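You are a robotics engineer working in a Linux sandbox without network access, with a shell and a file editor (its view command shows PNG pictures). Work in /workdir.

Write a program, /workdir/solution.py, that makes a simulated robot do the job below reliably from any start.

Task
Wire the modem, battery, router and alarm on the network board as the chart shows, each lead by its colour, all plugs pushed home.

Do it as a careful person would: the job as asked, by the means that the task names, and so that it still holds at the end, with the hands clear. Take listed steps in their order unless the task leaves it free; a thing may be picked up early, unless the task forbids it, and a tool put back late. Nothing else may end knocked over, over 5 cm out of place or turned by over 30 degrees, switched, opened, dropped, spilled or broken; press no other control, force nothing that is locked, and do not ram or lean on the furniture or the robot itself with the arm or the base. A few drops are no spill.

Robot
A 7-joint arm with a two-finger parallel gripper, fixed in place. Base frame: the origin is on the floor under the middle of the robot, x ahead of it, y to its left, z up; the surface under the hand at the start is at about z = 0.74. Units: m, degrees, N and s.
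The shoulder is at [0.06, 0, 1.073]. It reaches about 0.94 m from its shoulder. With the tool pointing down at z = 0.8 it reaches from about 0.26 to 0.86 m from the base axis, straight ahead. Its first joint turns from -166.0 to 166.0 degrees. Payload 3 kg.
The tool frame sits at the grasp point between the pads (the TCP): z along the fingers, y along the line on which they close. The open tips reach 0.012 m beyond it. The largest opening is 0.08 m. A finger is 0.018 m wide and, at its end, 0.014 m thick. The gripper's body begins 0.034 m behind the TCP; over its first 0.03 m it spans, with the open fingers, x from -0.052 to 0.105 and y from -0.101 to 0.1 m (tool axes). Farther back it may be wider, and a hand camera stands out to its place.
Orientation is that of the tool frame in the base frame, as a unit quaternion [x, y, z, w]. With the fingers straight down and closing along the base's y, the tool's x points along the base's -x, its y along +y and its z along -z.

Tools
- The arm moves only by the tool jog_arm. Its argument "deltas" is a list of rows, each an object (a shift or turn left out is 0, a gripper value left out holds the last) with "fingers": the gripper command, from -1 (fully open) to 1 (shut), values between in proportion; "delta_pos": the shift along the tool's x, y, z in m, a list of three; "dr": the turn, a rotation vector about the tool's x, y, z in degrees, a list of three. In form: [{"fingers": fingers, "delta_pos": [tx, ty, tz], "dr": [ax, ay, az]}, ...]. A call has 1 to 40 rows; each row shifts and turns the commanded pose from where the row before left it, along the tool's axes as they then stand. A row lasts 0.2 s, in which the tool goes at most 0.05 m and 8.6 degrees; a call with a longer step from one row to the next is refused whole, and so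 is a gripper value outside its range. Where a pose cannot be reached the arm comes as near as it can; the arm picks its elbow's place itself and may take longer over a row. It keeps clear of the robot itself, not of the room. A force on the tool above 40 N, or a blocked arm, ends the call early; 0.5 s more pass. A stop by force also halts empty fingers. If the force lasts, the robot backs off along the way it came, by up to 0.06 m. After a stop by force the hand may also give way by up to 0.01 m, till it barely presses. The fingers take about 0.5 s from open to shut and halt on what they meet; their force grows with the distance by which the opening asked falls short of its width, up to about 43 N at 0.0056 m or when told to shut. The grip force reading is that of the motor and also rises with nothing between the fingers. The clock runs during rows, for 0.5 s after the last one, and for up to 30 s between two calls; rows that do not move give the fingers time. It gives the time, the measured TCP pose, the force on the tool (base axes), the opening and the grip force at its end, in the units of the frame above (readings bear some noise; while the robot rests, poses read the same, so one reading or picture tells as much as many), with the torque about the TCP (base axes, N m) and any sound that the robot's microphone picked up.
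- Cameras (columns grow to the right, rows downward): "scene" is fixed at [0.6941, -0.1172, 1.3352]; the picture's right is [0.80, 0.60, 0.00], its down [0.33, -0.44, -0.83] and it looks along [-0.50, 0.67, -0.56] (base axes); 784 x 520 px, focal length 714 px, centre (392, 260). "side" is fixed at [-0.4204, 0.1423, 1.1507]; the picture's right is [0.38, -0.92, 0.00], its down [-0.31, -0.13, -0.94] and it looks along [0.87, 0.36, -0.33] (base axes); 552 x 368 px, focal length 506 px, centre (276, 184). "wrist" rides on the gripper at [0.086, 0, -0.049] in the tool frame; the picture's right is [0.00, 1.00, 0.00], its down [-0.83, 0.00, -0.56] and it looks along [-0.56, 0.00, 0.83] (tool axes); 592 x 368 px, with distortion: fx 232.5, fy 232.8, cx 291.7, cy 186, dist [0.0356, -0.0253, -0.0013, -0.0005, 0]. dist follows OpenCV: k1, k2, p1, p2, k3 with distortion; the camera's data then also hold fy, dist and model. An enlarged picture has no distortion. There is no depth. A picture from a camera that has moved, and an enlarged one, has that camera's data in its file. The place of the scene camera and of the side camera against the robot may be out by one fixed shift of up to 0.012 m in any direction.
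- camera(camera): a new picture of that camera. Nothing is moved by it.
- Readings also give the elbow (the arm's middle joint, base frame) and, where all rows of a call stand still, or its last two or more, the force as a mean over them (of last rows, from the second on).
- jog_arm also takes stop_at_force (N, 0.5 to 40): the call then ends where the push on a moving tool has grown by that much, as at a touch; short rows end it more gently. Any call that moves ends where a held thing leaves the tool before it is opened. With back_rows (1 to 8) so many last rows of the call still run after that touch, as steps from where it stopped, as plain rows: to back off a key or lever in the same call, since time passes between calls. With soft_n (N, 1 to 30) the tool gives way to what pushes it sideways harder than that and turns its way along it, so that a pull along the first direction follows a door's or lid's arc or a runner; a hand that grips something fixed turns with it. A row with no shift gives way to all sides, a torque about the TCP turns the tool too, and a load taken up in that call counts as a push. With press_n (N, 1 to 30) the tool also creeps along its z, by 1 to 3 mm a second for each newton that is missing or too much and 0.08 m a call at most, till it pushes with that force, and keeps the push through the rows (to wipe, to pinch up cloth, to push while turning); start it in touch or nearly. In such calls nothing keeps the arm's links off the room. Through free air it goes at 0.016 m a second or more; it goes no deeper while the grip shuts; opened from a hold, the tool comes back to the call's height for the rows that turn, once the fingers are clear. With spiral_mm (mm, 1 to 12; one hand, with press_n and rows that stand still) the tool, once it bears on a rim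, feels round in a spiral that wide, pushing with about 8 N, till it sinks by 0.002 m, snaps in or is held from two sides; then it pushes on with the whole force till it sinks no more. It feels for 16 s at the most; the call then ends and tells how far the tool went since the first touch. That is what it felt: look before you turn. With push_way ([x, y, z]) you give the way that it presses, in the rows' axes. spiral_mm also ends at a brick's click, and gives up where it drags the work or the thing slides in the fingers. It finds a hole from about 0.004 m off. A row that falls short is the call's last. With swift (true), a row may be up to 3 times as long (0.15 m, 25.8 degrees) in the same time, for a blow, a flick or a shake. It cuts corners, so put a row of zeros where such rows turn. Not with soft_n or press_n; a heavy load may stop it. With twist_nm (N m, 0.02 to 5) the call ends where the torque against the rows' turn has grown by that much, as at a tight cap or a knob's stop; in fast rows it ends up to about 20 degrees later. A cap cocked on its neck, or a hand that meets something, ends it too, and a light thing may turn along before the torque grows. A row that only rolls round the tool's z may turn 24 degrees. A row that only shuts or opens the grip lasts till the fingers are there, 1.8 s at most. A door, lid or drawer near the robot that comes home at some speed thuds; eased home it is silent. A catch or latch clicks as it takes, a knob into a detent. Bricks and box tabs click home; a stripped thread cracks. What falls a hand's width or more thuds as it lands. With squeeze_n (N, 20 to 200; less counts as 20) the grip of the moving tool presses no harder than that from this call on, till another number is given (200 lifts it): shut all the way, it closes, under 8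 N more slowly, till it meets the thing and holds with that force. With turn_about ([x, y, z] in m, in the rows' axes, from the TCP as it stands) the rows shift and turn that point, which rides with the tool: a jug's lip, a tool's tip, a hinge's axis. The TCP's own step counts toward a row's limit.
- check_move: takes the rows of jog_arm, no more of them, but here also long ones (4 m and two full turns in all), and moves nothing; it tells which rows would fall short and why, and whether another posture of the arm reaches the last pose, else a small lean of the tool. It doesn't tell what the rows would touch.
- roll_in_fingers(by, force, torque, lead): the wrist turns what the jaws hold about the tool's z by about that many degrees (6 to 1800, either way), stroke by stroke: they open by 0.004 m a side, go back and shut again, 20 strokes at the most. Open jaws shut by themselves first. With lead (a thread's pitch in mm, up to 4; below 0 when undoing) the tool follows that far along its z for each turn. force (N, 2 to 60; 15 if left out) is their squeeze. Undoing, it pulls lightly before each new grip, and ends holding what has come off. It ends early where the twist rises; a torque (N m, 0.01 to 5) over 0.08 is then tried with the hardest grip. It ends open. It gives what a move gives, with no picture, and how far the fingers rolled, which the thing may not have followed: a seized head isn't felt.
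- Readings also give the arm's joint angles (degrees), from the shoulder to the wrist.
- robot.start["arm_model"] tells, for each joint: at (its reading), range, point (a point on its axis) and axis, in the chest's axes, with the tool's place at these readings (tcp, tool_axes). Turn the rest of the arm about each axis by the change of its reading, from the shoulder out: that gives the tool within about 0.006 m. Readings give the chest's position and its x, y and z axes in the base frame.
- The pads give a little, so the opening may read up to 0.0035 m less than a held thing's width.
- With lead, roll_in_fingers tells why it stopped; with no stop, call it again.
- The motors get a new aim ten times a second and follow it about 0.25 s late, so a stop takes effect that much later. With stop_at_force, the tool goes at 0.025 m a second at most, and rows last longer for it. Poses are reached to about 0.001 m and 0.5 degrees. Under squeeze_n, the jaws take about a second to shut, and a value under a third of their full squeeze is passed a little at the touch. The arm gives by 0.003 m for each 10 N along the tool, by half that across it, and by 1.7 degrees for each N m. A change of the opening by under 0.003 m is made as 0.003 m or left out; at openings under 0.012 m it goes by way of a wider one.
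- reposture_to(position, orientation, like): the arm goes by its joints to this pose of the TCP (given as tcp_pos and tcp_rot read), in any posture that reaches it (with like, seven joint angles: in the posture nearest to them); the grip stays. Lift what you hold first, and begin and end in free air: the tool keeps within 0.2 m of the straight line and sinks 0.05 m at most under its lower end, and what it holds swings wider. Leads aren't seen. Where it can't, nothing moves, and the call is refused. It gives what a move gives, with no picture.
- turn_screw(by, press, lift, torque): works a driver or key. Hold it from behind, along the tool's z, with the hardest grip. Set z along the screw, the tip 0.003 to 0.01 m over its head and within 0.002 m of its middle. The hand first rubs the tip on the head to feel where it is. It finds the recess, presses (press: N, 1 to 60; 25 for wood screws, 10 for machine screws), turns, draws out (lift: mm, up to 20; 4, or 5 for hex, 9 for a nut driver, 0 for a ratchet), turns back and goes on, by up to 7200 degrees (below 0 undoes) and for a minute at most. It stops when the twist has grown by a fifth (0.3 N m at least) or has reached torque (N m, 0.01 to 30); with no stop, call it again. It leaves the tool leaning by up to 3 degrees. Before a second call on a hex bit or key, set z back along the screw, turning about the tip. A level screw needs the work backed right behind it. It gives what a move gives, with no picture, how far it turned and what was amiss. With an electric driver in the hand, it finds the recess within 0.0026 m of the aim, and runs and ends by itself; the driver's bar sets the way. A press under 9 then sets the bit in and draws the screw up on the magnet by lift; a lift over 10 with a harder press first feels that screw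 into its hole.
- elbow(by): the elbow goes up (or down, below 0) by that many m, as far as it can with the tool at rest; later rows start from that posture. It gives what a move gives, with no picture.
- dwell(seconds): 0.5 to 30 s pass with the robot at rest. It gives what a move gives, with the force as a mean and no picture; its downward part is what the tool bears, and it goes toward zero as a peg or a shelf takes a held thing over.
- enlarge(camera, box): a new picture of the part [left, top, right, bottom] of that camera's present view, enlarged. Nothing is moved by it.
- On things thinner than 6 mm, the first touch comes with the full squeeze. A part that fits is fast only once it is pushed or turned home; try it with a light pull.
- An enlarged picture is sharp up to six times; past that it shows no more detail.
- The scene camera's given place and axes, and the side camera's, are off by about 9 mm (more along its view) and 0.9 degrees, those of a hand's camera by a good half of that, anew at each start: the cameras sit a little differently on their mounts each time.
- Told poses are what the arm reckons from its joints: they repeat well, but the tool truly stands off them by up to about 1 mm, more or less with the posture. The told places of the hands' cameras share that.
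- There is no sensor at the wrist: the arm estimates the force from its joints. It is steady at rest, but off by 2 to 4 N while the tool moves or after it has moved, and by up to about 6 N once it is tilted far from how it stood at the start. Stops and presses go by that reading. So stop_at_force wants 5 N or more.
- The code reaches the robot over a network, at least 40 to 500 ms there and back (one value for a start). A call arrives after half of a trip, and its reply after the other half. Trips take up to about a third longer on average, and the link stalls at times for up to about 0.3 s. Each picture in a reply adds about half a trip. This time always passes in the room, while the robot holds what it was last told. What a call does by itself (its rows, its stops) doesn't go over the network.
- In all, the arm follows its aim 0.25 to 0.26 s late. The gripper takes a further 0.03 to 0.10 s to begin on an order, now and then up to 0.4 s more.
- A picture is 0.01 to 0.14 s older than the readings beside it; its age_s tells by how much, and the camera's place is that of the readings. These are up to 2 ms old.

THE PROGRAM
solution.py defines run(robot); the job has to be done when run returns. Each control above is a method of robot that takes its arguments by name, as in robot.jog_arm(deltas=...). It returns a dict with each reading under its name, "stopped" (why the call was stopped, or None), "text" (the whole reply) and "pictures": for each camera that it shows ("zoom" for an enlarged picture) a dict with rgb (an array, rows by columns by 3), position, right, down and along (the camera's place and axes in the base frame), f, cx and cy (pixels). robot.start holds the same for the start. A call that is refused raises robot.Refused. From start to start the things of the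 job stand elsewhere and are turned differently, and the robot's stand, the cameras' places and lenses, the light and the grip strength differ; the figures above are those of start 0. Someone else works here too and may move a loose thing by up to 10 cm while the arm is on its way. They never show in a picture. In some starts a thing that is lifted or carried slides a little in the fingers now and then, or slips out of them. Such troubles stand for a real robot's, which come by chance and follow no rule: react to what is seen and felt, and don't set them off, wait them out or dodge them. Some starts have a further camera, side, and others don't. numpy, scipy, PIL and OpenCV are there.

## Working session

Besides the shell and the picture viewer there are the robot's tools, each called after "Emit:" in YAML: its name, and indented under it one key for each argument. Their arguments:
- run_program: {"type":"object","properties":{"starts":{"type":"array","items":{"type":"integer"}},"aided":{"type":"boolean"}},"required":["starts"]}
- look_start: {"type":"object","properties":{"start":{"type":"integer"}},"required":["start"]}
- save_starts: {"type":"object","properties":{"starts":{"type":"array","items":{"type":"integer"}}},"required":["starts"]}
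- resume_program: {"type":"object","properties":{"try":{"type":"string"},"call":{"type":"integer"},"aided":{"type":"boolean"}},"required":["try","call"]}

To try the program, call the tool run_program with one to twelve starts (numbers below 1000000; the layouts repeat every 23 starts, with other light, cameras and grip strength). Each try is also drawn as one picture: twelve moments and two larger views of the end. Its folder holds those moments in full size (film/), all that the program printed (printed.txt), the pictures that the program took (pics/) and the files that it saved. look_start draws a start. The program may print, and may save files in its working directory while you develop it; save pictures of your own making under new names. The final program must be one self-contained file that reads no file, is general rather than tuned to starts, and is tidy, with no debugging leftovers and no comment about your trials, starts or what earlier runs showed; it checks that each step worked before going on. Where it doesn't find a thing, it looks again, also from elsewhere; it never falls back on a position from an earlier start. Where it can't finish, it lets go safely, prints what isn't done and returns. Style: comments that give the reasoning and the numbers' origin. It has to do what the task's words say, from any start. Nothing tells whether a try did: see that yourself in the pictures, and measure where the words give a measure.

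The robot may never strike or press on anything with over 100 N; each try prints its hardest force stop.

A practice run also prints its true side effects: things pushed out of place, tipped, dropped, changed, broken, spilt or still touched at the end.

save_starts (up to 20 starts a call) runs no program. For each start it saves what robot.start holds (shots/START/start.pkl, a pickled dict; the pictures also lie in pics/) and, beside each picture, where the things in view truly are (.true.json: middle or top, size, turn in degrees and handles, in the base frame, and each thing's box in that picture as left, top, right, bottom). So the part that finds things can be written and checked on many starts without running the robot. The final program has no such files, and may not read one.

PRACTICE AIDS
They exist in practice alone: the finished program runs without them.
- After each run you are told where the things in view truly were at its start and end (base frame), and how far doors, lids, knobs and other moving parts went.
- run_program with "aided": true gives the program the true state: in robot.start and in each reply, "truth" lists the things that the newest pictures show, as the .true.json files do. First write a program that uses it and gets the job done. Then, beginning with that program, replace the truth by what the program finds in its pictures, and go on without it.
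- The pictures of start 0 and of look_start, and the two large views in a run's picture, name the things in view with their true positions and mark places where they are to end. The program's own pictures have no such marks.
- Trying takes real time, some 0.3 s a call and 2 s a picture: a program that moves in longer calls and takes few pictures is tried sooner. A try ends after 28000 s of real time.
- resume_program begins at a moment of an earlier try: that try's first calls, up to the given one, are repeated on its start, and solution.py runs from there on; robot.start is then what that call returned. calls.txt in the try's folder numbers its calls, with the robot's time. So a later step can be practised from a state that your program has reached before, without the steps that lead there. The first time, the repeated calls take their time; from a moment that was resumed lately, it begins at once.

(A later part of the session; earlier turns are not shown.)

View /workdir/view/wrists.png

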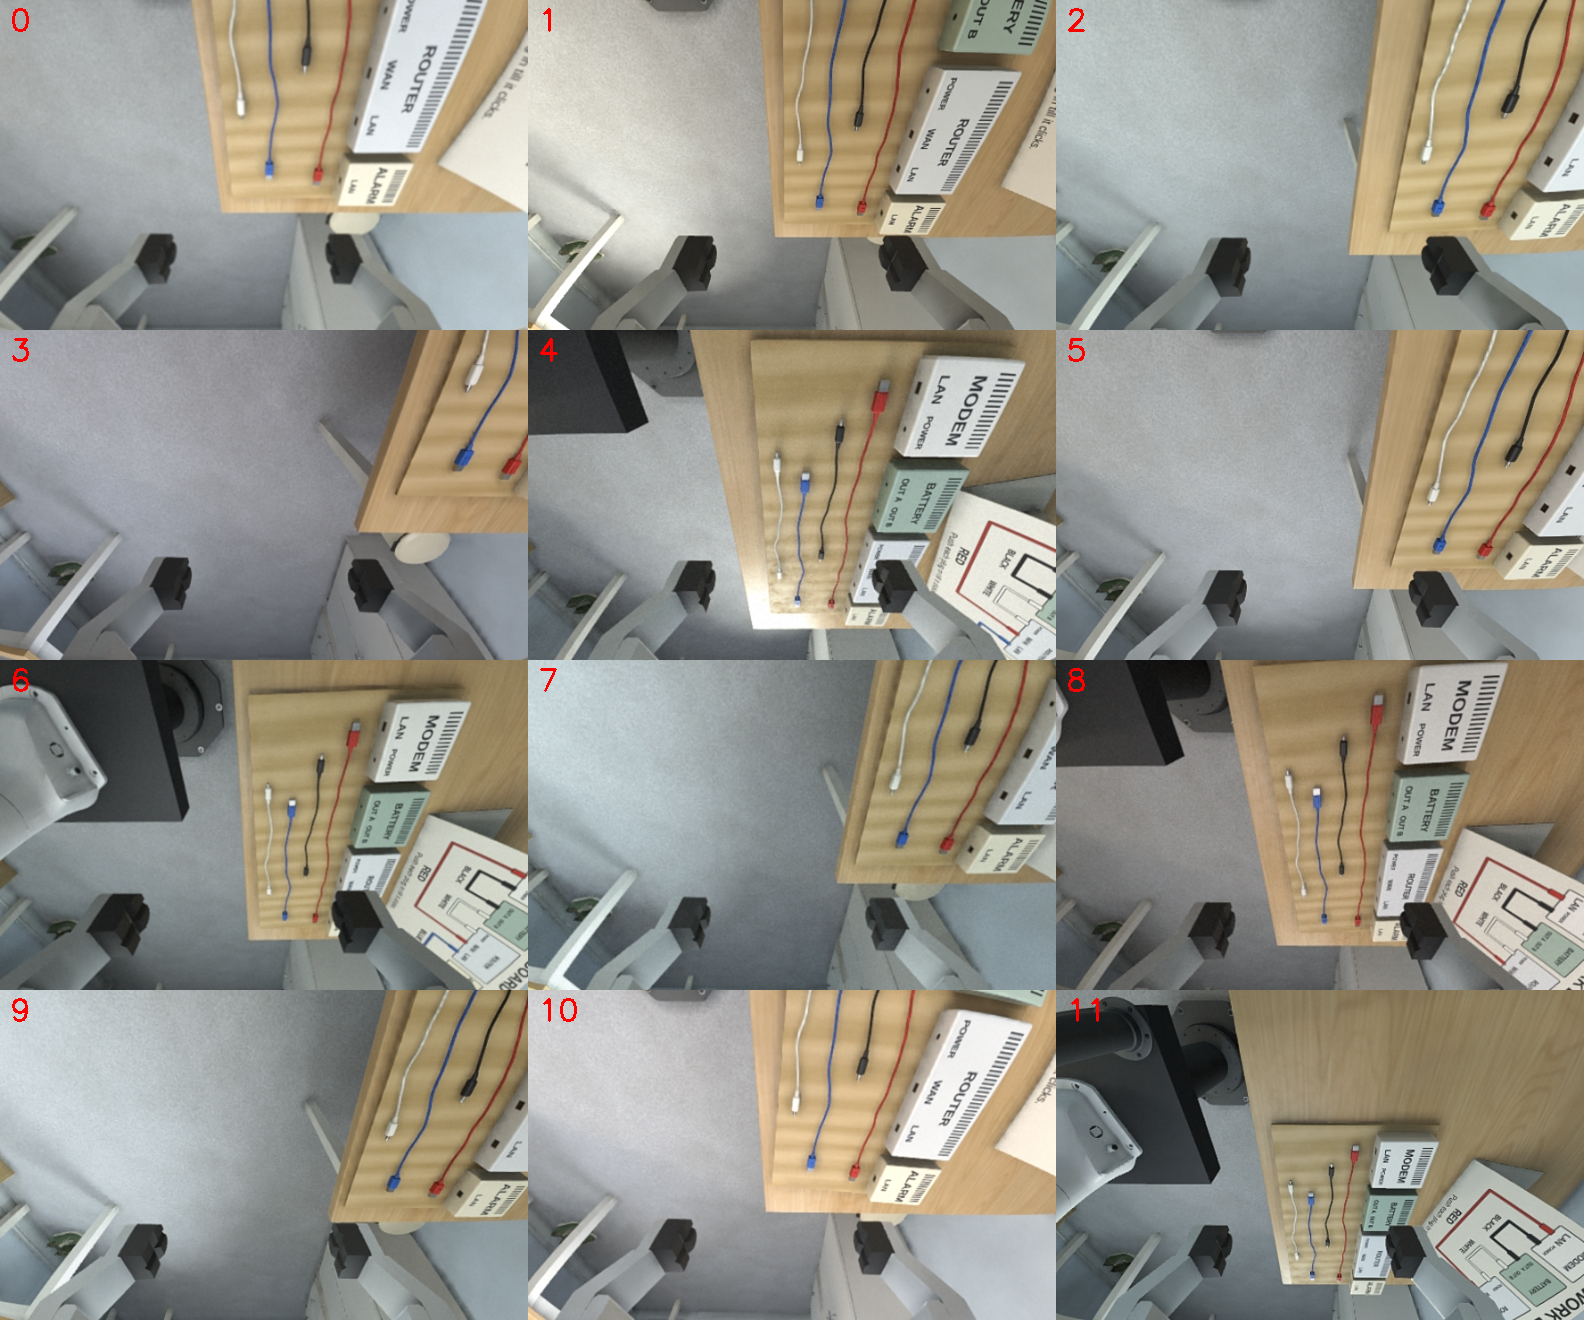

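View /workdir/view/sides.png

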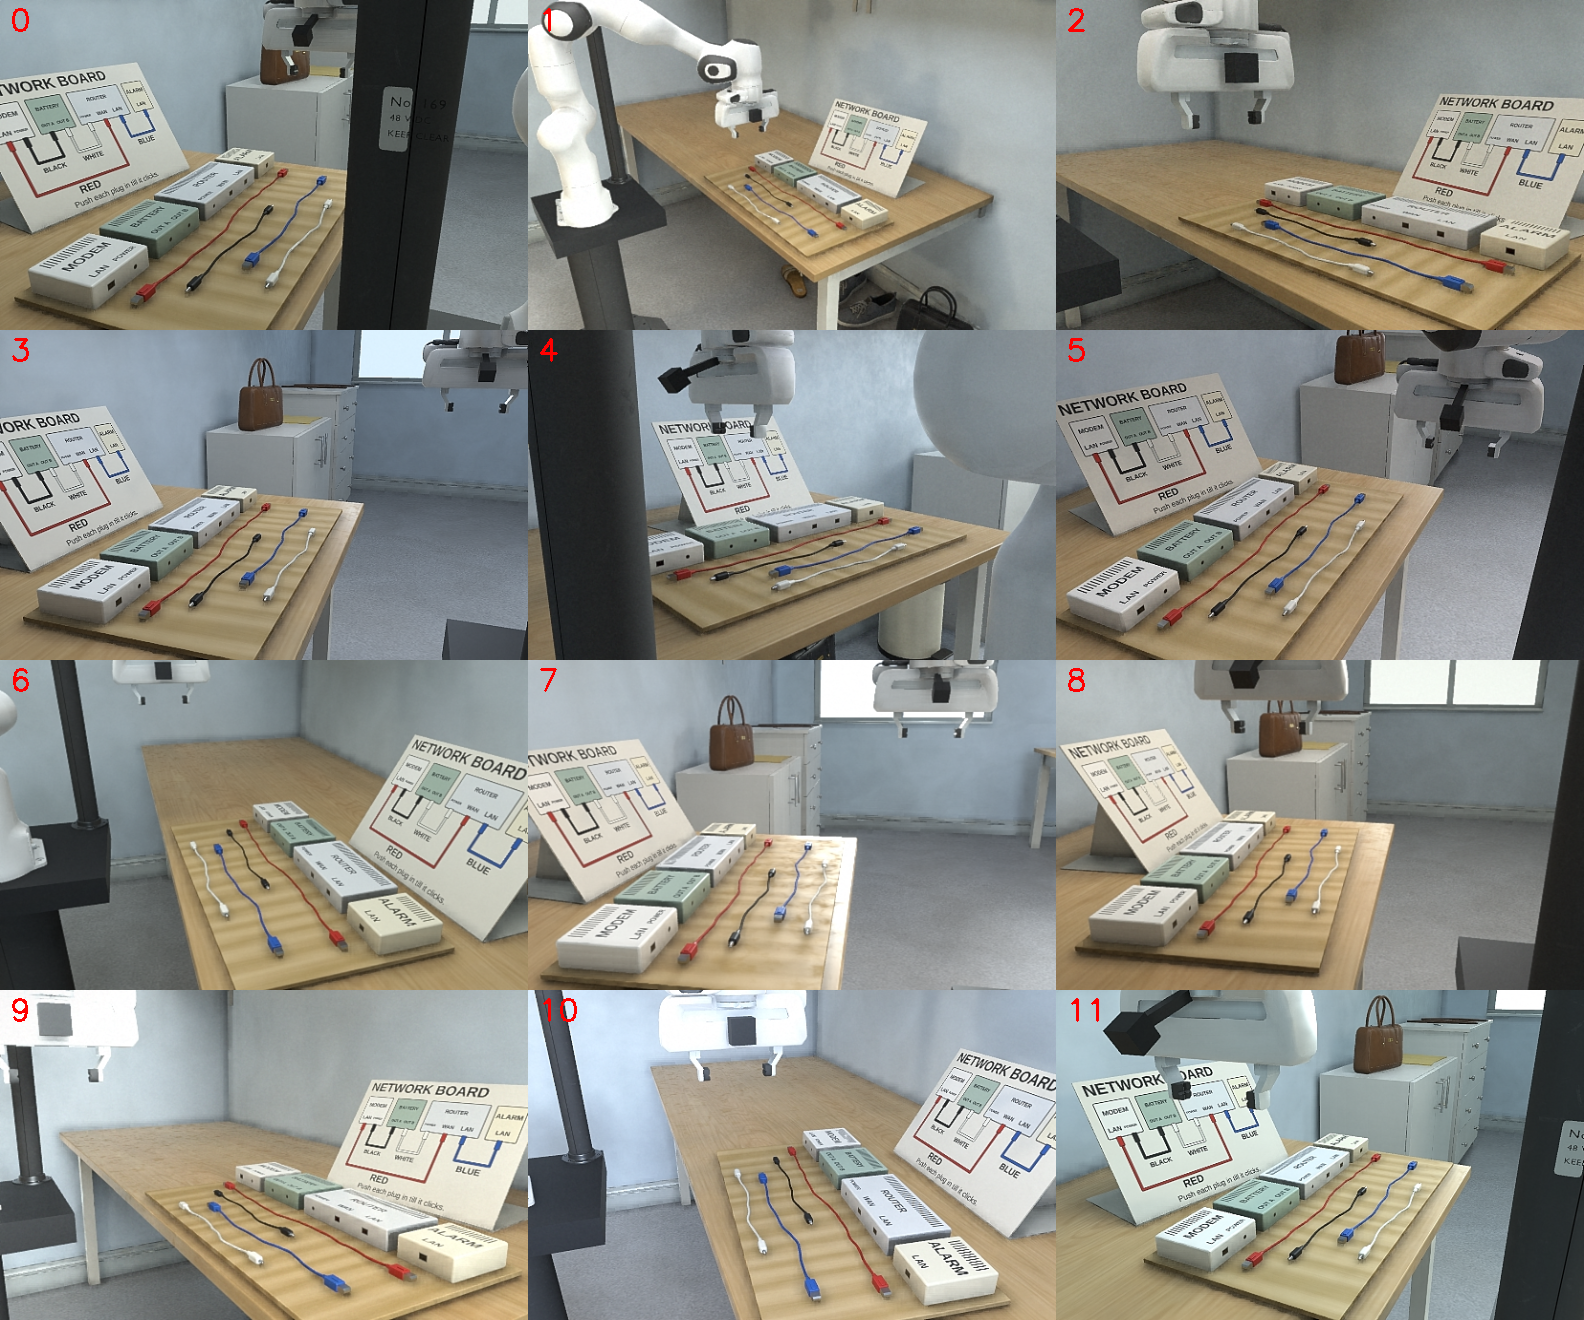

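```bash
cd /workdir; mkdir -p dev; cat > dev/base.py <<'EOF'
import numpy as np, cv2, pickle, time
from scipy.spatial.transform import Rotation as Rot

def down(yaw_deg, pitch=0.0):
    """Tool axes with the fingers down and tool -x heading yaw_deg."""
    return (Rot.from_euler('z', yaw_deg, degrees=True) * Rot.from_quat([0,1,0,0]) * Rot.from_euler('y', pitch, degrees=True)).as_matrix()

class Arm:
    def __init__(s, robot):
        s.r = robot; s.last = robot.start; s.log=[]
    @property
    def p(s): return np.array(s.last['tcp_pos'], float)
    @property
    def R(s): return Rot.from_quat(s.last['tcp_rot']).as_matrix()
    def rows(s, way, step=0.04, turn=8.0):
        p, R = s.p, s.R; out=[]
        for q, Q in way:
            q=np.array(q,float)
            rv = Rot.from_matrix(R.T@Q).as_rotvec()
            n = max(1,int(np.ceil(max(np.linalg.norm(q-p)/step, np.degrees(np.linalg.norm(rv))/turn))))
            for i in range(n):
                Ri = R@Rot.from_rotvec(rv*i/n).as_matrix()
                out.append(dict(delta_pos=(Ri.T@(q-p)/n).tolist(), dr=np.degrees(rv/n).tolist()))
            p,R=q,Q
        return out
    def jog(s, rows, **k):
        t=time.time()
        s.last = s.r.jog_arm(deltas=rows, **k)
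        return s.last
    def go(s, p, R=None, fingers=None, step=0.04, turn=8.0, **k):
        R = s.R if R is None else R
        rows = s.rows([(p,R)], step, turn)
        if fingers is not None: rows[0]['fingers']=fingers
        for i in range(0,len(rows),40): s.jog(rows[i:i+40], **k)
        print('go', np.round(p,4), 'err mm', np.round((s.p-p)*1e3,1), 'deg', np.round(np.degrees(Rot.from_matrix(R.T@s.R).as_rotvec()),2), 'F', s.last['force'], s.last['stopped'], 'gap', s.last['finger_gap'], 't', s.last['time_s'], list(s.last.get('pictures',{})))
        return s.last
    def pic(s, tag, cam='wrist', box=None):
        r = s.r.camera(camera=cam) if box is None else s.r.enlarge(camera=cam, box=list(box))
        p = list(r['pictures'].values())[0]
        s.log.append(dict(tag=tag, pic=p, p=s.p, R=s.R, gap=s.last['finger_gap'], truth=r.get('truth')))
        print(tag, p['rgb'].shape, p['f'], p['cx'], p['cy'], list(r))
        return p
    def save(s, name='log.pkl'):
        pickle.dump(s.log, open(name,'wb'))
EOF
cat dev/base.py > solution.py; cat >> solution.py <<'EOF'

def run(robot):
    a = Arm(robot)
    bx, by = 0.293, 0.497
    a.go([bx, by-0.05, 1.05], down(90))
    print(a.last['text'])
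    a.pic('over')
    a.pic('over_z', box=[0,0,592,368])
    a.go([bx, by+0.03, 0.95], down(90))
    a.pic('over2')
    a.pic('over2_z', box=[148,92,444,276])
    for u in [-0.24,-0.11,0.03,0.13,0.26]:
        a.go([bx+u, by+0.02, 0.81], down(90))
        a.pic('sock%.2f'%u)
        a.pic('sockz%.2f'%u, box=[196,130,396,330])
    a.go([0.556, 0.503, 0.81], down(0))
    a.pic('red'); a.pic('redz', box=[236,130,356,250])
    a.go([0.35, 0.454, 0.80], down(0))
    a.pic('black'); a.pic('blackz', box=[236,130,356,250])
    a.go([0.42, 0.359, 0.80], down(0))
    a.pic('white'); a.pic('whitez', box=[236,130,356,250])
    a.go([0.42, 0.359, 0.80], down(90))
    a.pic('white'); a.pic('whitez', box=[236,130,356,250])
    a.go([0.542, 0.407, 0.80], down(90))
    a.pic('blue'); a.pic('bluez', box=[236,130,356,250])
    a.go([0.4,0.4,1.0], down(90))
    a.save()
EOF
```

```text
(no output)
```

Emit:
run_program:
  starts: [0]
  aided: true

```text
start 0: the program ran to its end; ended at 41 s after 37 calls; force stops 0; side effects: none; picture: runs/002_start0/film.png
truly, at the start (base frame, m): red lead middle [0.293, 0.502, 0.754]; red network plug middle [0.029, 0.5, 0.758], turned 90.0 degrees; red network plug middle [0.556, 0.503, 0.758], turned -90.0 degrees; black lead middle [0.213, 0.453, 0.754]; black power plug middle [0.076, 0.453, 0.758], turned 90.0 degrees; black power plug middle [0.35, 0.454, 0.758], turned -90.0 degrees; blue lead middle [0.353, 0.406, 0.755]; blue network plug middle [0.165, 0.405, 0.758], turned 90.0 degrees; blue network plug middle [0.542, 0.407, 0.758], turned -90.0 degrees; white lead middle [0.273, 0.358, 0.754]; white power plug middle [0.127, 0.357, 0.758], turned 90.0 degrees; white power plug middle [0.42, 0.359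, 0.758], turned -90.0 degrees; network board middle [0.293, 0.497, 0.766], turned 0.0 degrees
truly, at the end (base frame, m): red lead middle [0.293, 0.502, 0.754]; red network plug middle [0.029, 0.5, 0.758], turned 90.0 degrees; red network plug middle [0.556, 0.503, 0.758], turned -90.0 degrees; black lead middle [0.213, 0.453, 0.754]; black power plug middle [0.076, 0.453, 0.758], turned 90.0 degrees; black power plug middle [0.35, 0.454, 0.758], turned -90.0 degrees; blue lead middle [0.353, 0.406, 0.755]; blue network plug middle [0.165, 0.405, 0.758], turned 90.0 degrees; blue network plug middle [0.542, 0.407, 0.758], turned -90.0 degrees; white lead middle [0.273, 0.358, 0.754]; white power plug middle [0.127, 0.357, 0.758], turned 90.0 degrees; white power plug middle [0.42, 0.359, 0.758], turned -90.0 degrees; network board middle [0.293, 0.497, 0.766], turned 0.0 degrees
'1.88 times; it has an f, cx and cy of its own', 'truth', 'pictures']
go [0.423 0.517 0.81 ] err mm [-0.8 -0.4  0.2] deg [-0.16 -0.32 -0.16] F [0.5, 0.3, 1.1] None gap 0.08 t 17.2 []
sock0.13 (368, 592, 3) 232.5 291.7 186.0 ['stopped', 'text', 'taken', 'truth', 'pictures']
sockz0.13 (373, 592, 3) 436.8 287.9 104.8 ['stopped', 'text', '1.88 times; it has an f, cx and cy of its own', 'truth', 'pictures']
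go [0.553 0.517 0.81 ] err mm [ 0.3 -0.6  0.5] deg [-0.08 -0.08  0.4 ] F [-0.2, 1.7, 0.9] None gap 0.08 t 19.9 []
sock0.26 (368, 592, 3) 232.5 291.7 186.0 ['stopped', 'text', 'taken', 'truth', 'pictures']
sockz0.26 (373, 592, 3) 436.8 287.9 104.8 ['stopped', 'text', '1.88 times; it has an f, cx and cy of its own', 'truth', 'pictures']
go [0.556 0.503 0.81 ] err mm [-0.1 -0.3  1.2] deg [ 0.11 -0.34  0.  ] F [0.3, 1.5, -0.5] None gap 0.08 t 24.3 []
red (368, 592, 3) 232.5 291.7 186.0 ['stopped', 'text', 'taken', 'truth', 'pictures']
redz (373, 592, 3) 725.0 282.6 174.0 ['stopped', 'text', '3.12 times; it has an f, cx and cy of its own', 'truth', 'pictures']
go [0.35  0.454 0.8  ] err mm [-0.2  0.1  0.2] deg [ 0.   -0.23  0.  ] F [0.8, -0.1, 0.4] None gap 0.08 t 27.4 []
black (368, 592, 3) 232.5 291.7 186.0 ['stopped', 'text', 'taken', 'truth', 'pictures']
blackz (373, 592, 3) 725.0 282.6 174.0 ['stopped', 'text', '3.12 times; it has an f, cx and cy of its own', 'truth', 'pictures']
go [0.42  0.359 0.8  ] err mm [ 0.5 -0.2 -0.3] deg [ 0.11  0.46 -0.23] F [1.2, 0.8, 0.4] None gap 0.08 t 30.0 []
white (368, 592, 3) 232.5 291.7 186.0 ['stopped', 'text', 'taken', 'truth', 'pictures']
whitez (373, 592, 3) 725.0 282.6 174.0 ['stopped', 'text', '3.12 times; it has an f, cx and cy of its own', 'truth', 'pictures']
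go [0.42  0.359 0.8  ] err mm [ 0.5  0.  -0.7] deg [ 0.24 -0.08  0.16] F [0.5, 0.8, -0.3] None gap 0.08 t 34.3 []
white (368, 592, 3) 232.5 291.7 186.0 ['stopped', 'text', 'taken', 'truth', 'pictures']
whitez (373, 592, 3) 725.0 282.6 174.0 ['stopped', 'text', '3.12 times; it has an f, cx and cy of its own', 'truth', 'pictures']
go [0.542 0.407 0.8  ] err mm [ 0.1 -0.1 -0.5] deg [-0.24  0.08  0.16] F [-0.3, 1.4, -0.6] None gap 0.08 t 37.0 []
blue (368, 592, 3) 232.5 291.7 186.0 ['stopped', 'text', 'taken', 'truth', 'pictures']
bluez (373, 592, 3) 725.0 282.6 174.0 ['stopped', 'text', '3.12 times; it has an f, cx and cy of its own', 'truth', 'pictures']
go [0.4 0.4 1. ] err mm [-1.5 -1.  -0.6] deg [ 0.24 -0.08  0.16] F [0.8, 1.0, -1.1] None gap 0.08 t 40.4 []
```

```bash
cd /workdir; ls runs/002_start0 runs/002_start0/pics | head -80; head -c 3000 runs/002_start0/printed.txt; cat runs/002_start0/calls.txt | head -20
```

```text
runs/002_start0:
calls.txt
film
film.png
log.pkl
pics
printed.txt
solution.py

runs/002_start0/pics:
000_scene.json
000_scene.png
000_side.json
000_side.png
000_wrist.json
000_wrist.png
002_wrist.json
002_wrist.png
003_zoom.json
003_zoom.png
006_wrist.json
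006_wrist.png
007_zoom.json
007_zoom.png
009_wrist.json
009_wrist.png
010_zoom.json
010_zoom.png
013_wrist.json
013_wrist.png
014_zoom.json
014_zoom.png
016_wrist.json
016_wrist.png
017_zoom.json
017_zoom.png
020_wrist.json
020_wrist.png
021_zoom.json
021_zoom.png
023_wrist.json
023_wrist.png
024_zoom.json
024_zoom.png
027_wrist.json
027_wrist.png
028_zoom.json
028_zoom.png
030_wrist.json
030_wrist.png
031_zoom.json
031_zoom.png
034_wrist.json
034_wrist.png
035_zoom.json
035_zoom.png
037_wrist.json
037_wrist.png
038_zoom.json
038_zoom.png
041_wrist.json
041_wrist.png
042_zoom.json
042_zoom.png
go [0.293 0.447 1.05 ] err mm [-0.3  0.1  0.4] deg [ 0.16 -0.   -0.32] F [1.6, 1.8, 0.5] None gap 0.08 t 3.1 []
time_s: 3.1
tcp_pos: [0.2927, 0.4471, 1.0504]
tcp_rot: [0.709, -0.705, 0.001, -0.001]
force: [1.6, 1.8, 0.5]
wrist_torque: [-0.1, 0.22, -0.12]
finger_gap: 0.08
finger_force: 0.0
joint angles: [55.5, -6.2, 6.9, 129.0, 0.7, 57.1, -28.2]
elbow: [0.0789, 0.0451, 1.3958]
joints allow a turn about the tool's z of: [140.0, -180.0]
chest position: [-0.0001, -0.0, 1.073]
chest axes: [[1.0, 0.0, 0.0], [0.0, 1.0, 0.0], [0.0, 0.0, 1.0]]
over (368, 592, 3) 232.5 291.7 186.0 ['stopped', 'text', 'taken', 'truth', 'pictures']
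over_z (373, 592, 3) 209.2 284.2 186.6 ['stopped', 'text', '0.90 times; it has an f, cx and cy of its own', 'truth', 'pictures']
go [0.293 0.527 0.95 ] err mm [ 0.   0.2 -0.2] deg [-0.16  0.    0.16] F [0.1, -0.8, -0.3] None gap 0.08 t 5.9 []
over2 (368, 592, 3) 232.5 291.7 186.0 ['stopped', 'text', 'taken', 'truth', 'pictures']
over2_z (373, 592, 3) 469.7 287.1 190.2 ['stopped', 'text', '2.02 times; it has an f, cx and cy of its own', 'truth', 'pictures']
go [0.053 0.517 0.81 ] err mm [ 0.8  0.6 -0.3] deg [0.   0.   0.32] F [1.3, 0.1, 1.3] None gap 0.08 t 9.2 []
sock-0.24 (368, 592, 3) 232.5 291.7 186.0 ['stopped', 'text', 'taken', 'truth', 'pictures']
sockz-0.24 (373, 592, 3) 436.8 287.9 104.8 ['stopped', 'text', '1.88 times; it has an f, cx and cy of its own', 'truth', 'pictures']
go [0.183 0.517 0.81 ] err mm [-0.4 -0.2 -0.1] deg [-0.32  0.    0.16] F [-2.4, 0.5, 0.9] None gap 0.08 t 11.9 []
sock-0.11 (368, 592, 3) 232.5 291.7 186.0 ['stopped', 'text', 'taken', 'truth', 'pictures']
sockz-0.11 (373, 592, 3) 436.8 287.9 104.8 ['stopped', 'text', '1.88 times; it has an f, cx and cy of its own', 'truth', 'pictures']
go [0.323 0.517 0.81 ] err mm [0.8 1.4 0.6] deg [ 0.24  0.24 -0.49] F [0.0, 1.4, 0.6] None gap 0.08 t 14.7 []
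sock0.03 (368, 592, 3) 232.5 291.7 186.0 ['stopped', 'text', 'taken', 'truth', 'pictures']
sockz0.03 (373, 592, 3) 436.8 287.9 104.8 ['stopped', 'text', '1.88 times; it has an f, cx and cy of its own', 'truth', 'pictures']
go [0.423 0.517 0.81 ] err mm [-0.8 -0.4  0.2] deg [-0.16 -0.32 -0.16] F [0.5, 0.3, 1.1] None gap 0.08 t 17.2 []
sock0.13 (368, 592, 3) 232.5 291.7 186.0 ['stopped', 'text', 'taken', 'truth', 'pictures']
sockz0.13 (373, 592, 3) 436.8 287.9 104.8 ['stopped', 'text', '1.88 times; it has an f, cx and cy of its own', 'truth', 'pictures']
go [0.553 0.517 0.81 ] err mm [ 0.3 -0.6  0.5] deg [-0.08 -0.08  0.4 ] F [-0.2, 1.7, 0.9] None gap 0.08 t 19.9 []
sock0.26 (368, 592, 3) 232.5 291.7 186.0 ['stopped', 'text', 'taken', 'truth', 'pictures']
sockz0.26 (373, 592, 3) 436.8 287.9 104.8 ['stopped', 'text', '1.88 times; it has an f, cx and cy of its own', 'truth', 'pictures']
go [0.556 0.503 0.81 ] err mm [-0.1 -0.3  1.2] deg [ 0.11 -0.34  0.  ] F [0.3, 1.5, -0.5] None gap 0.08 t 24.3 []
red (368, 592, 3) 232.5 291.7 186.0 ['stopped', 'text', 'taken', 'truth', 'pictures']
redz (373, 592, 3) 725.0 282.6 11 3.1 s jog_arm
2 3.5 s camera
3 4.0 s enlarge
4 5.9 s jog_arm
5 6.2 s camera
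6 6.8 s enlarge
7 9.2 s jog_arm
8 9.6 s camera
9 10.1 s enlarge
10 11.9 s jog_arm
11 12.3 s camera
12 12.8 s enlarge
13 14.7 s jog_arm
14 15.1 s camera
15 15.6 s enlarge
16 17.2 s jog_arm
17 17.6 s camera
18 18.1 s enlarge
19 19.9 s jog_arm
20 20.3 s camera
```

```bash
cd /workdir; cat > dev/mont.py <<'EOF'
import sys, cv2, numpy as np
def mont(files, out, cols=3, w=592, h=373):
    ims=[]
    for f in files:
        im=cv2.imread(f) if isinstance(f,str) else f
        s=min(w/im.shape[1],h/im.shape[0])
        im2=cv2.resize(im,None,fx=s,fy=s,interpolation=cv2.INTER_AREA if s<1 else cv2.INTER_CUBIC)
        c=np.zeros((h,w,3),np.uint8); c[:im2.shape[0],:im2.shape[1]]=im2[:h,:w]
        if isinstance(f,str): cv2.putText(c,f.split('/')[-1][:-4],(4,16),0,0.55,(0,0,255),2)
        ims.append(c)
    while len(ims)%cols: ims.append(np.zeros((h,w,3),np.uint8))
    cv2.imwrite(out,np.vstack([np.hstack(ims[i:i+cols]) for i in range(0,len(ims),cols)]))
if __name__=='__main__':
    mont(sys.argv[3:],sys.argv[1],int(sys.argv[2]))
EOF
P=runs/002_start0/pics; python3 dev/mont.py view/a.png 3 $P/002_wrist.png $P/006_wrist.png $P/007_zoom.png $P/009_wrist.png $P/010_zoom.png $P/014_zoom.png $P/017_zoom.png $P/021_zoom.png $P/024_zoom.png; python3 dev/mont.py view/b.png 3 $P/027_wrist.png $P/028_zoom.png $P/031_zoom.png $P/035_zoom.png $P/038_zoom.png $P/042_zoom.png; cat $P/010_zoom.json $P/009_wrist.json
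```

```text
{"position": [0.0545, 0.4317, 0.8594], "right": [-1.0, 0.0037, 0.0032], "down": [0.0049, 0.8269, 0.5623], "along": [-0.0005, 0.5623, -0.8269], "f": 436.8, "cx": 287.9, "cy": 104.8, "age_s": 0.039}{"position": [0.0544, 0.4318, 0.8595], "right": [-1.0, 0.0037, 0.0029], "down": [0.0048, 0.8268, 0.5625], "along": [-0.0003, 0.5625, -0.8268], "f": 232.5, "cx": 291.7, "cy": 186.0, "fy": 232.8, "dist": [0.0356, -0.0253, -0.0013, -0.0005, 0], "model": "radial", "age_s": 0.052}
```

View /workdir/view/a.png

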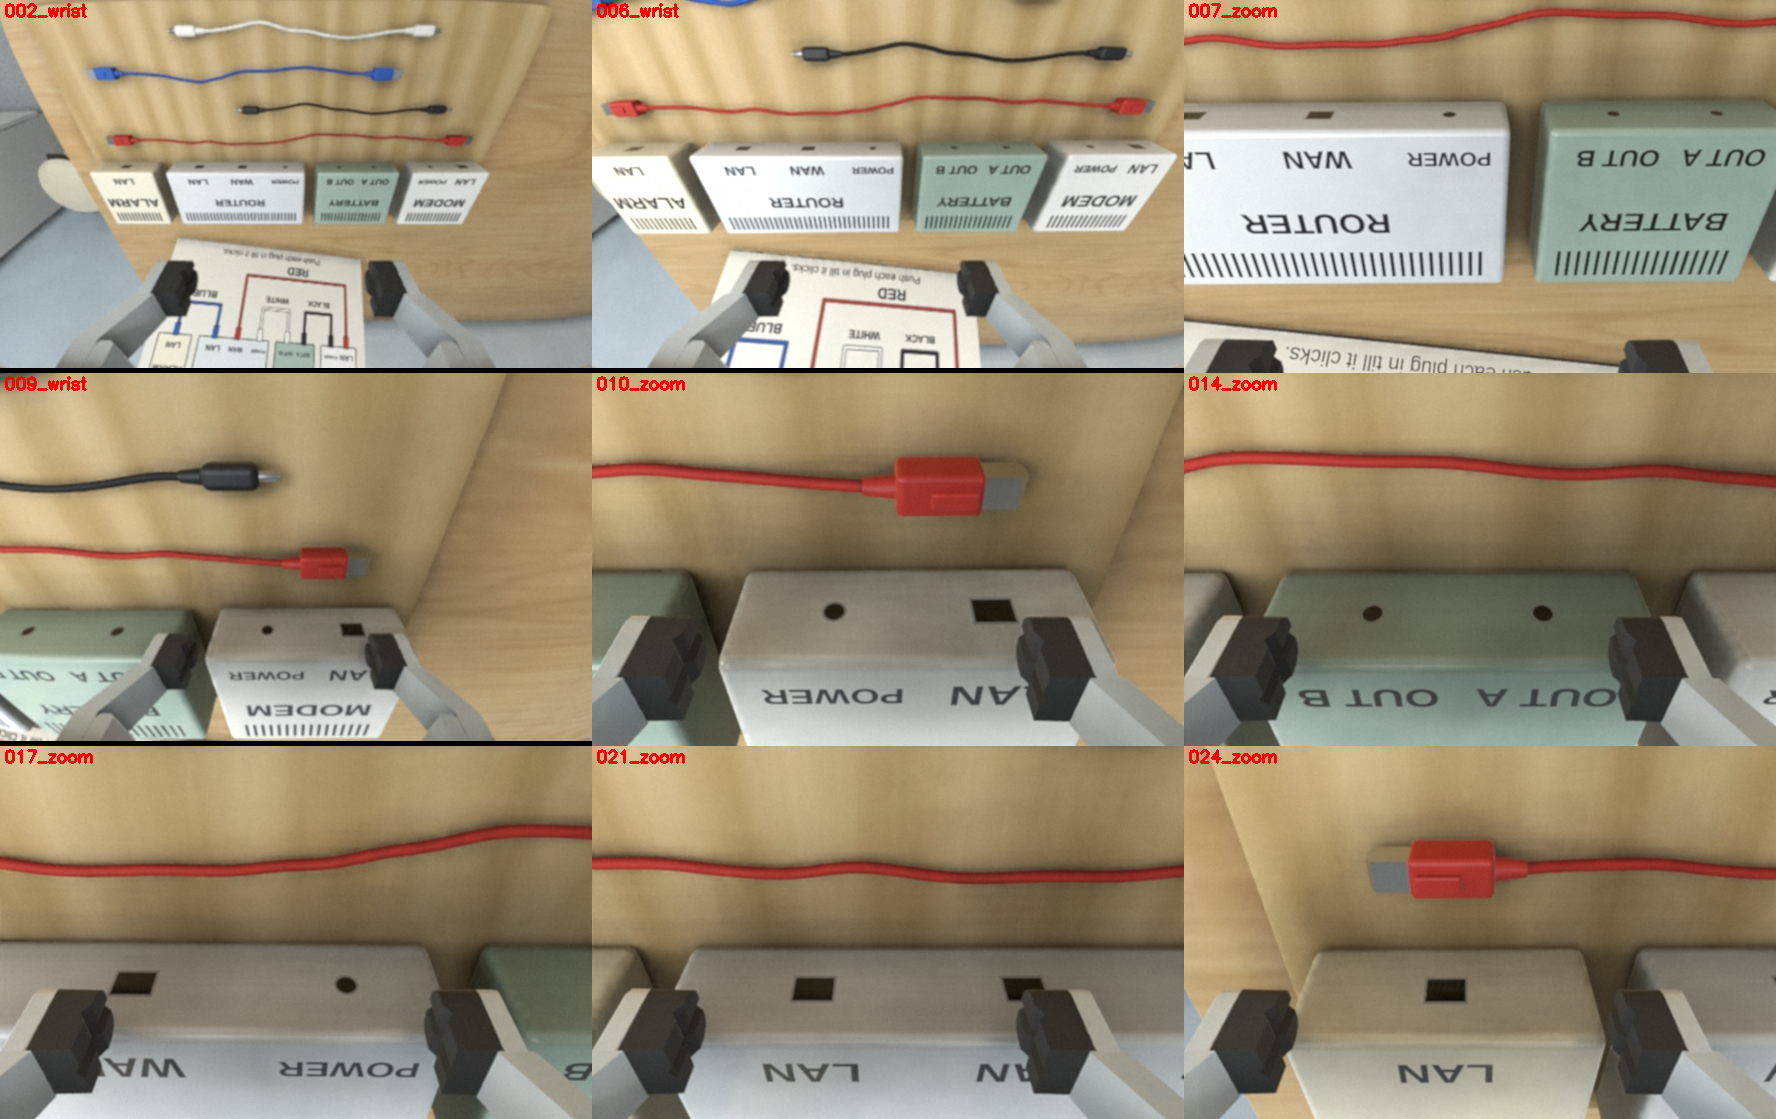

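View /workdir/view/b.png

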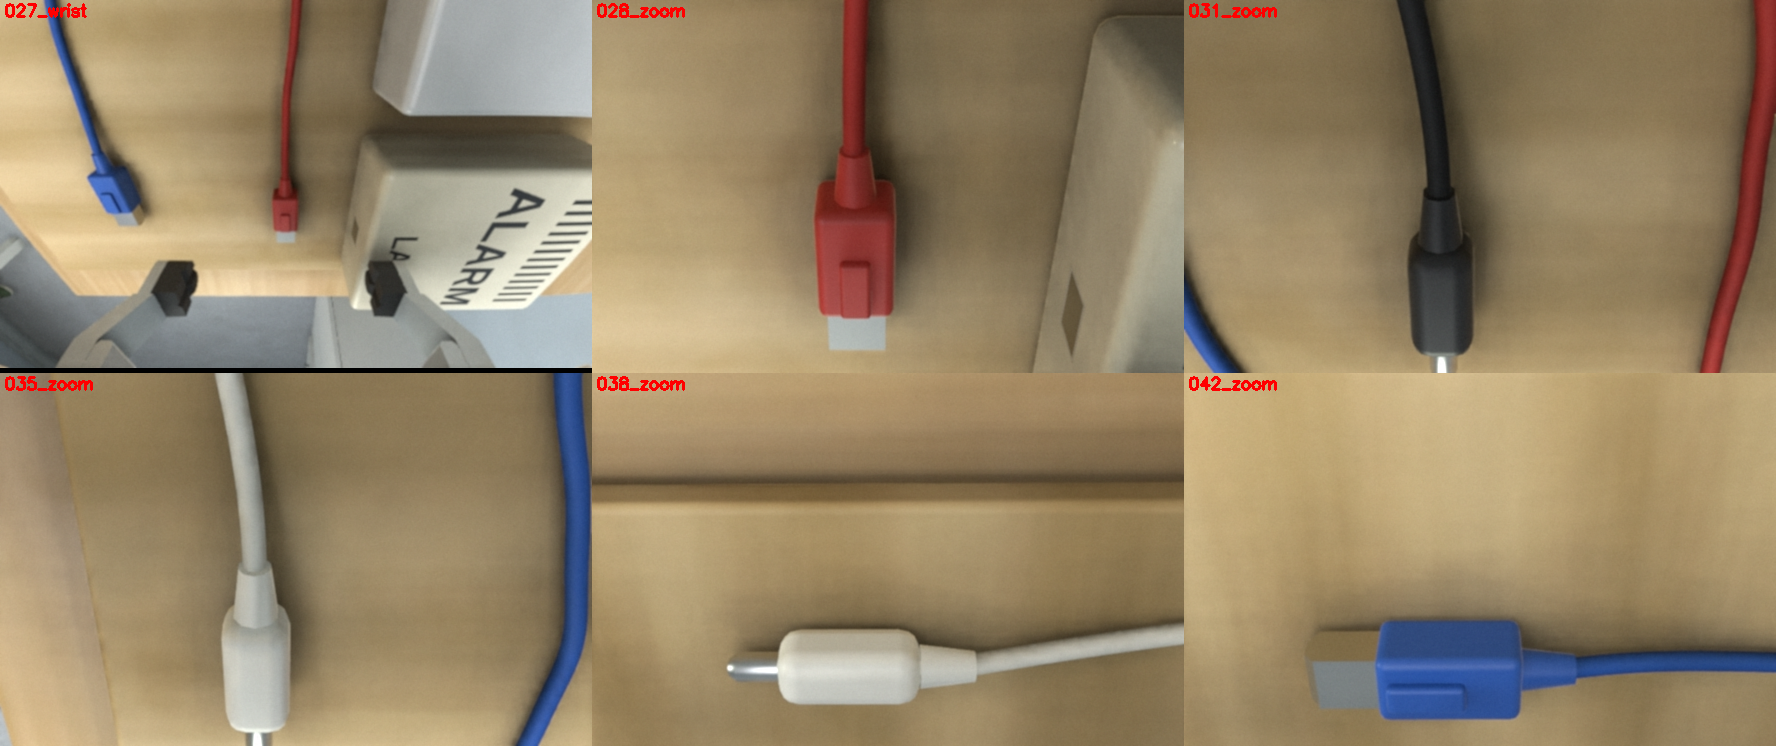

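```bash
cd /workdir; cat dev/base.py > solution.py; cat >> solution.py <<'EOF'

CAM=np.array([0.086,0,-0.049]); AL=np.array([-0.56,0,0.83])
def aim(target, dist, yaw, pitch):
    R=down(yaw,pitch)
    return np.array(target)-R@(CAM+AL*dist), R
def zoom(a, tag, hw=80):
    a.pic(tag, box=[291.7-hw*1.6,186-hw,291.7+hw*1.6,186+hw])
def run(robot):
    a = Arm(robot)
    bx, by = 0.293, 0.497
    for u in [-0.19,0.0,0.19]:
        for yaw,pitch,d in [(90,0,0.26),(90,-25,0.24),(55,-15,0.24),(125,-15,0.24)]:
            p,R=aim([bx+u,by+0.06,0.772],d,yaw,pitch)
            a.go(p,R)
            a.go(p,R)
            zoom(a,'cal')
    # close views of the plugs
    for t,yaws in [([0.542,0.407,0.758],[0,90,180]),([0.35,0.454,0.758],[0,90,180])]:
        for yaw in yaws:
            for pitch in [20,-25] if yaw==90 else [0]:
                p,R=aim(t,0.16,yaw,pitch)
                a.go(p+[0,0,0.05],R)
                a.go(p,R)
                zoom(a,'plug',30)
    a.go(a.p+[0,0,0.1])
    a.save()
EOF
python3 -c "
exec(open('solution.py').read())
for pitch in [0,-25,20]:
    p,R=aim([0,0,0.772],0.16,90,pitch); print(p,R@AL,R[:,2], p+R@CAM)
"
```

```text
[-7.99360578e-19 -3.60000000e-03  8.55800000e-01] [ 1.24344979e-16  5.60000000e-01 -8.30000000e-01] [ 0.  0. -1.] [-1.98951966e-17 -8.96000000e-02  9.04800000e-01]
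[-5.22637489e-18 -3.86781184e-02  8.46427167e-01] [ 1.35447209e-16  8.58305518e-01 -5.15569237e-01] [ 5.55111512e-17  4.22618262e-01 -9.06307787e-01] [-2.16715534e-17 -1.37328883e-01  8.54491078e-01]
[6.40321129e-18 2.52783946e-02 8.51977514e-01] [ 2.02615702e-17  2.42351149e-01 -9.71476156e-01] [-8.32667268e-17 -3.42020143e-01 -9.39692621e-01] [-3.24185123e-18 -3.87761838e-02  9.27436185e-01]
```

Emit:
run_program:
  starts: [0]
  aided: true

```text
start 0: the program ran to its end; ended at 90 s after 61 calls; force stops 0; side effects: none; picture: runs/003_start0/film.png
truly, at the start (base frame, m): red lead middle [0.293, 0.502, 0.754]; red network plug middle [0.029, 0.5, 0.758], turned 90.0 degrees; red network plug middle [0.556, 0.503, 0.758], turned -90.0 degrees; black lead middle [0.213, 0.453, 0.754]; black power plug middle [0.076, 0.453, 0.758], turned 90.0 degrees; black power plug middle [0.35, 0.454, 0.758], turned -90.0 degrees; blue lead middle [0.353, 0.406, 0.755]; blue network plug middle [0.165, 0.405, 0.758], turned 90.0 degrees; blue network plug middle [0.542, 0.407, 0.758], turned -90.0 degrees; white lead middle [0.273, 0.358, 0.754]; white power plug middle [0.127, 0.357, 0.758], turned 90.0 degrees; white power plug middle [0.42, 0.359, 0.758], turned -90.0 degrees; network board middle [0.293, 0.497, 0.766], turned 0.0 degrees
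truly, at the end (base frame, m): red lead middle [0.293, 0.502, 0.754]; red network plug middle [0.029, 0.5, 0.758], turned 90.0 degrees; red network plug middle [0.556, 0.503, 0.758], turned -90.0 degrees; black lead middle [0.213, 0.453, 0.754]; black power plug middle [0.076, 0.453, 0.758], turned 90.0 degrees; black power plug middle [0.35, 0.454, 0.758], turned -90.0 degrees; blue lead middle [0.353, 0.406, 0.755]; blue network plug middle [0.165, 0.405, 0.758], turned 90.0 degrees; blue network plug middle [0.542, 0.407, 0.758], turned -90.0 degrees; white lead middle [0.273, 0.358, 0.754]; white power plug middle [0.127, 0.357, 0.758], turned 90.0 degrees; white power plug middle [0.42, 0.359, 0.758], turned -90.0 degrees; network board middle [0.293, 0.497, 0.766], turned 0.0 degrees; wiring chart middle [0.347, 0.867, 0.873], turned -10.0 degrees
0.838 ] err mm [0.7 0.4 0.2] deg [ 0.2   0.03 -0.21] F [-0.9, 2.2, 3.2] None gap 0.08 t 57.9 []
plug (373, 592, 3) 1435.1 295.6 186.5 ['stopped', 'text', '6.17 times; it has an f, cx and cy of its own', 'truth', 'pictures']
go [0.542  0.3683 0.8824] err mm [-0.7 -0.3  0.1] deg [ 0.32 -0.16 -0.07] F [0.7, 0.4, -2.3] None gap 0.08 t 60.6 []
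go [0.542  0.3683 0.8324] err mm [ 0.1  0.1 -0. ] deg [-0.06  0.09  0.1 ] F [-1.4, 1.5, 0.4] None gap 0.08 t 61.8 []
plug (373, 592, 3) 1435.1 295.6 186.5 ['stopped', 'text', '6.17 times; it has an f, cx and cy of its own', 'truth', 'pictures']
go [0.5456 0.407  0.8918] err mm [ 0.1 -0.9 -0.9] deg [ 0.23 -0.23 -0.23] F [-0.1, 1.3, -0.8] None gap 0.08 t 65.6 []
go [0.5456 0.407  0.8418] err mm [-0.1  0.7  1.1] deg [0.   0.23 0.11] F [0.0, 1.4, 0.1] None gap 0.08 t 66.9 []
plug (373, 592, 3) 1435.1 295.6 186.5 ['stopped', 'text', '6.17 times; it has an f, cx and cy of its own', 'truth', 'pictures']
go [0.3464 0.454  0.8918] err mm [0.2 0.9 0.2] deg [0.   0.23 0.23] F [1.9, 1.1, 0.0] None gap 0.08 t 72.8 []
go [0.3464 0.454  0.8418] err mm [-0.4 -0.5 -0.6] deg [0.11 0.34 0.  ] F [1.3, -0.2, 1.5] None gap 0.08 t 74.1 []
plug (373, 592, 3) 1435.1 295.6 186.5 ['stopped', 'text', '6.17 times; it has an f, cx and cy of its own', 'truth', 'pictures']
go [0.35   0.4793 0.888 ] err mm [ 0.6 -0.3  0.7] deg [ 0.38 -0.05  0.15] F [-0.5, 0.2, 0.4] None gap 0.08 t 77.9 []
go [0.35   0.4793 0.838 ] err mm [-0.6  0.3 -0.8] deg [ 0.03  0.36 -0.16] F [0.5, 2.4, 3.1] None gap 0.08 t 79.2 []
plug (373, 592, 3) 1435.1 295.6 186.5 ['stopped', 'text', '6.17 times; it has an f, cx and cy of its own', 'truth', 'pictures']
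go [0.35   0.4153 0.8824] err mm [ 0.3 -1.5  0.7] deg [ 0.04 -0.08 -0.18] F [0.2, -0.3, -0.3] None gap 0.08 t 81.8 []
go [0.35   0.4153 0.8324] err mm [-0.3  1.1 -0.2] deg [ 0.11 -0.08  0.14] F [-1.7, 0.8, -0.7] None gap 0.08 t 83.2 []
plug (373, 592, 3) 1435.1 295.6 186.5 ['stopped', 'text', '6.17 times; it has an f, cx and cy of its own', 'truth', 'pictures']
go [0.3536 0.454  0.8918] err mm [ 0.1 -0.4 -0.4] deg [-0.23 -0.23 -0.  ] F [-1.0, 0.8, 0.4] None gap 0.08 t 87.0 []
go [0.3536 0.454  0.8418] err mm [-0.1  0.6  0.4] deg [ 0.11 -0.23  0.11] F [0.0, 1.3, 1.2] None gap 0.08 t 88.3 []
plug (373, 592, 3) 1435.1 295.6 186.5 ['stopped', 'text', '6.17 times; it has an f, cx and cy of its own', 'truth', 'pictures']
go [0.3535 0.4546 0.9422] err mm [-0.5 -0.6 -0.3] deg [ 0.11  0.23 -0.  ] F [0.5, 0.1, -0.7] None gap 0.08 t 90.2 []
```

```bash
cd /workdir; grep '^go' runs/003_start0/printed.txt | head -26; F=($(ls runs/003_start0/pics/*zoom.png)); python3 dev/mont.py view/a.png 3 ${F[@]:0:12};  python3 dev/mont.py view/b.png 3 ${F[@]:12:8}
```

```text
go [0.103  0.4974 0.9388] err mm [-0.6  0.  -0.3] deg [ 0.16 -0.   -0.16] F [0.8, 1.3, 1.1] None gap 0.08 t 3.1 []
go [0.103  0.4974 0.9388] err mm [-0.2  0.  -0.2] deg [ 0.08 -0.08  0.16] F [1.4, 1.1, 0.9] None gap 0.08 t 4.2 []
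go [0.103  0.4497 0.8877] err mm [ 0.6 -0.6 -0.1] deg [-0.38 -0.07  0.17] F [-0.6, -0.8, -0.5] None gap 0.08 t 7.2 []
go [0.103  0.4497 0.8877] err mm [-0.6  0.5 -0.1] deg [ 0.22  0.09 -0.13] F [-1.2, 0.0, 0.1] None gap 0.08 t 8.2 []
go [0.0539 0.4869 0.9046] err mm [-0.2 -0.8  0.1] deg [-0.02  0.36  0.01] F [-0.1, 0.1, 0.1] None gap 0.08 t 12.1 []
go [0.0539 0.4869 0.9046] err mm [0.8 0.2 0.7] deg [ 0.14 -0.21 -0.06] F [-0.7, -0.5, -0.8] None gap 0.08 t 13.2 []
go [0.1521 0.4869 0.9046] err mm [ 0.2  0.1 -0.6] deg [-0.05 -0.27 -0.05] F [-0.6, 1.2, 0.2] None gap 0.08 t 16.4 []
go [0.1521 0.4869 0.9046] err mm [0.3 0.2 0.2] deg [-0.02  0.25  0.15] F [0.3, -0.1, 0.1] None gap 0.08 t 17.5 []
go [0.293  0.4974 0.9388] err mm [-0.2 -0.5 -0.3] deg [ 0.08 -0.08 -0.08] F [-0.4, 2.1, 0.7] None gap 0.08 t 20.0 []
go [0.293  0.4974 0.9388] err mm [-0.7  0.5  0.2] deg [ 0.08 -0.08 -0.08] F [0.1, 2.0, 1.2] None gap 0.08 t 21.2 []
go [0.293  0.4497 0.8877] err mm [ 0.4 -0.4  0.5] deg [0.18 0.01 0.04] F [1.0, 0.3, -0.7] None gap 0.08 t 23.4 []
go [0.293  0.4497 0.8877] err mm [ 0.4 -0.6 -0.8] deg [-0.28 -0.16  0.23] F [0.0, -0.7, -1.1] None gap 0.08 t 24.5 []
go [0.2439 0.4869 0.9046] err mm [-0.5  0.9 -0.2] deg [-0.06  0.2   0.02] F [1.6, -1.3, -0.9] None gap 0.08 t 26.9 []
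go [0.2439 0.4869 0.9046] err mm [ 0.  -0.2 -0.2] deg [-0.24  0.24 -0.11] F [0.2, -0.5, -0.1] None gap 0.08 t 27.9 []
go [0.3421 0.4869 0.9046] err mm [-0.3 -0.1  1.3] deg [ 0.29  0.2  -0.31] F [-0.9, -0.4, 0.5] None gap 0.08 t 31.1 []
go [0.3421 0.4869 0.9046] err mm [ 0.2 -0.2  0.1] deg [0.08 0.2  0.13] F [-0.5, -1.2, -0.6] None gap 0.08 t 32.1 []
go [0.483  0.4974 0.9388] err mm [ 0.3 -0.1  0.1] deg [-0.32  0.    0.4 ] F [0.1, 0.7, -0.7] None gap 0.08 t 34.5 []
go [0.483  0.4974 0.9388] err mm [ 0.2 -0.4  0.3] deg [ 0.16 -0.32 -0.32] F [0.2, 1.2, 0.3] None gap 0.08 t 35.6 []
go [0.483  0.4497 0.8877] err mm [-0.3 -0.2 -0.3] deg [-0.    0.35 -0.  ] F [0.5, 0.7, -0.2] None gap 0.08 t 37.9 []
go [0.483  0.4497 0.8877] err mm [-0.4 -0.1 -0.3] deg [ 0.08 -0.24 -0.02] F [-0.6, -0.3, -1.3] None gap 0.08 t 39.0 []
go [0.4339 0.4869 0.9046] err mm [ 0.8 -0.2 -0.1] deg [ 0.22 -0.06  0.19] F [1.6, -2.4, -1.5] None gap 0.08 t 41.3 []
go [0.4339 0.4869 0.9046] err mm [-1.   0.   0.1] deg [ 0.11 -0.11  0.1 ] F [0.4, -0.7, -2.0] None gap 0.08 t 42.4 []
go [0.5321 0.4869 0.9046] err mm [ 0.6  0.7 -0.9] deg [-0.6  -0.25 -0.29] F [0.2, 0.5, 1.9] None gap 0.08 t 45.7 []
go [0.5321 0.4869 0.9046] err mm [ 0.1 -0.4  0. ] deg [0.08 0.2  0.13] F [-0.3, 1.4, -1.1] None gap 0.08 t 46.7 []
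go [0.5384 0.407  0.8918] err mm [-0.3 -0.1  0. ] deg [-0.11 -0.23  0.23] F [-0.4, 0.5, 1.4] None gap 0.08 t 51.4 []
go [0.5384 0.407  0.8418] err mm [-0.1  0.4  0.3] deg [ 0.   -0.11  0.  ] F [-0.7, -0.3, 0.6] None gap 0.08 t 52.7 []
```

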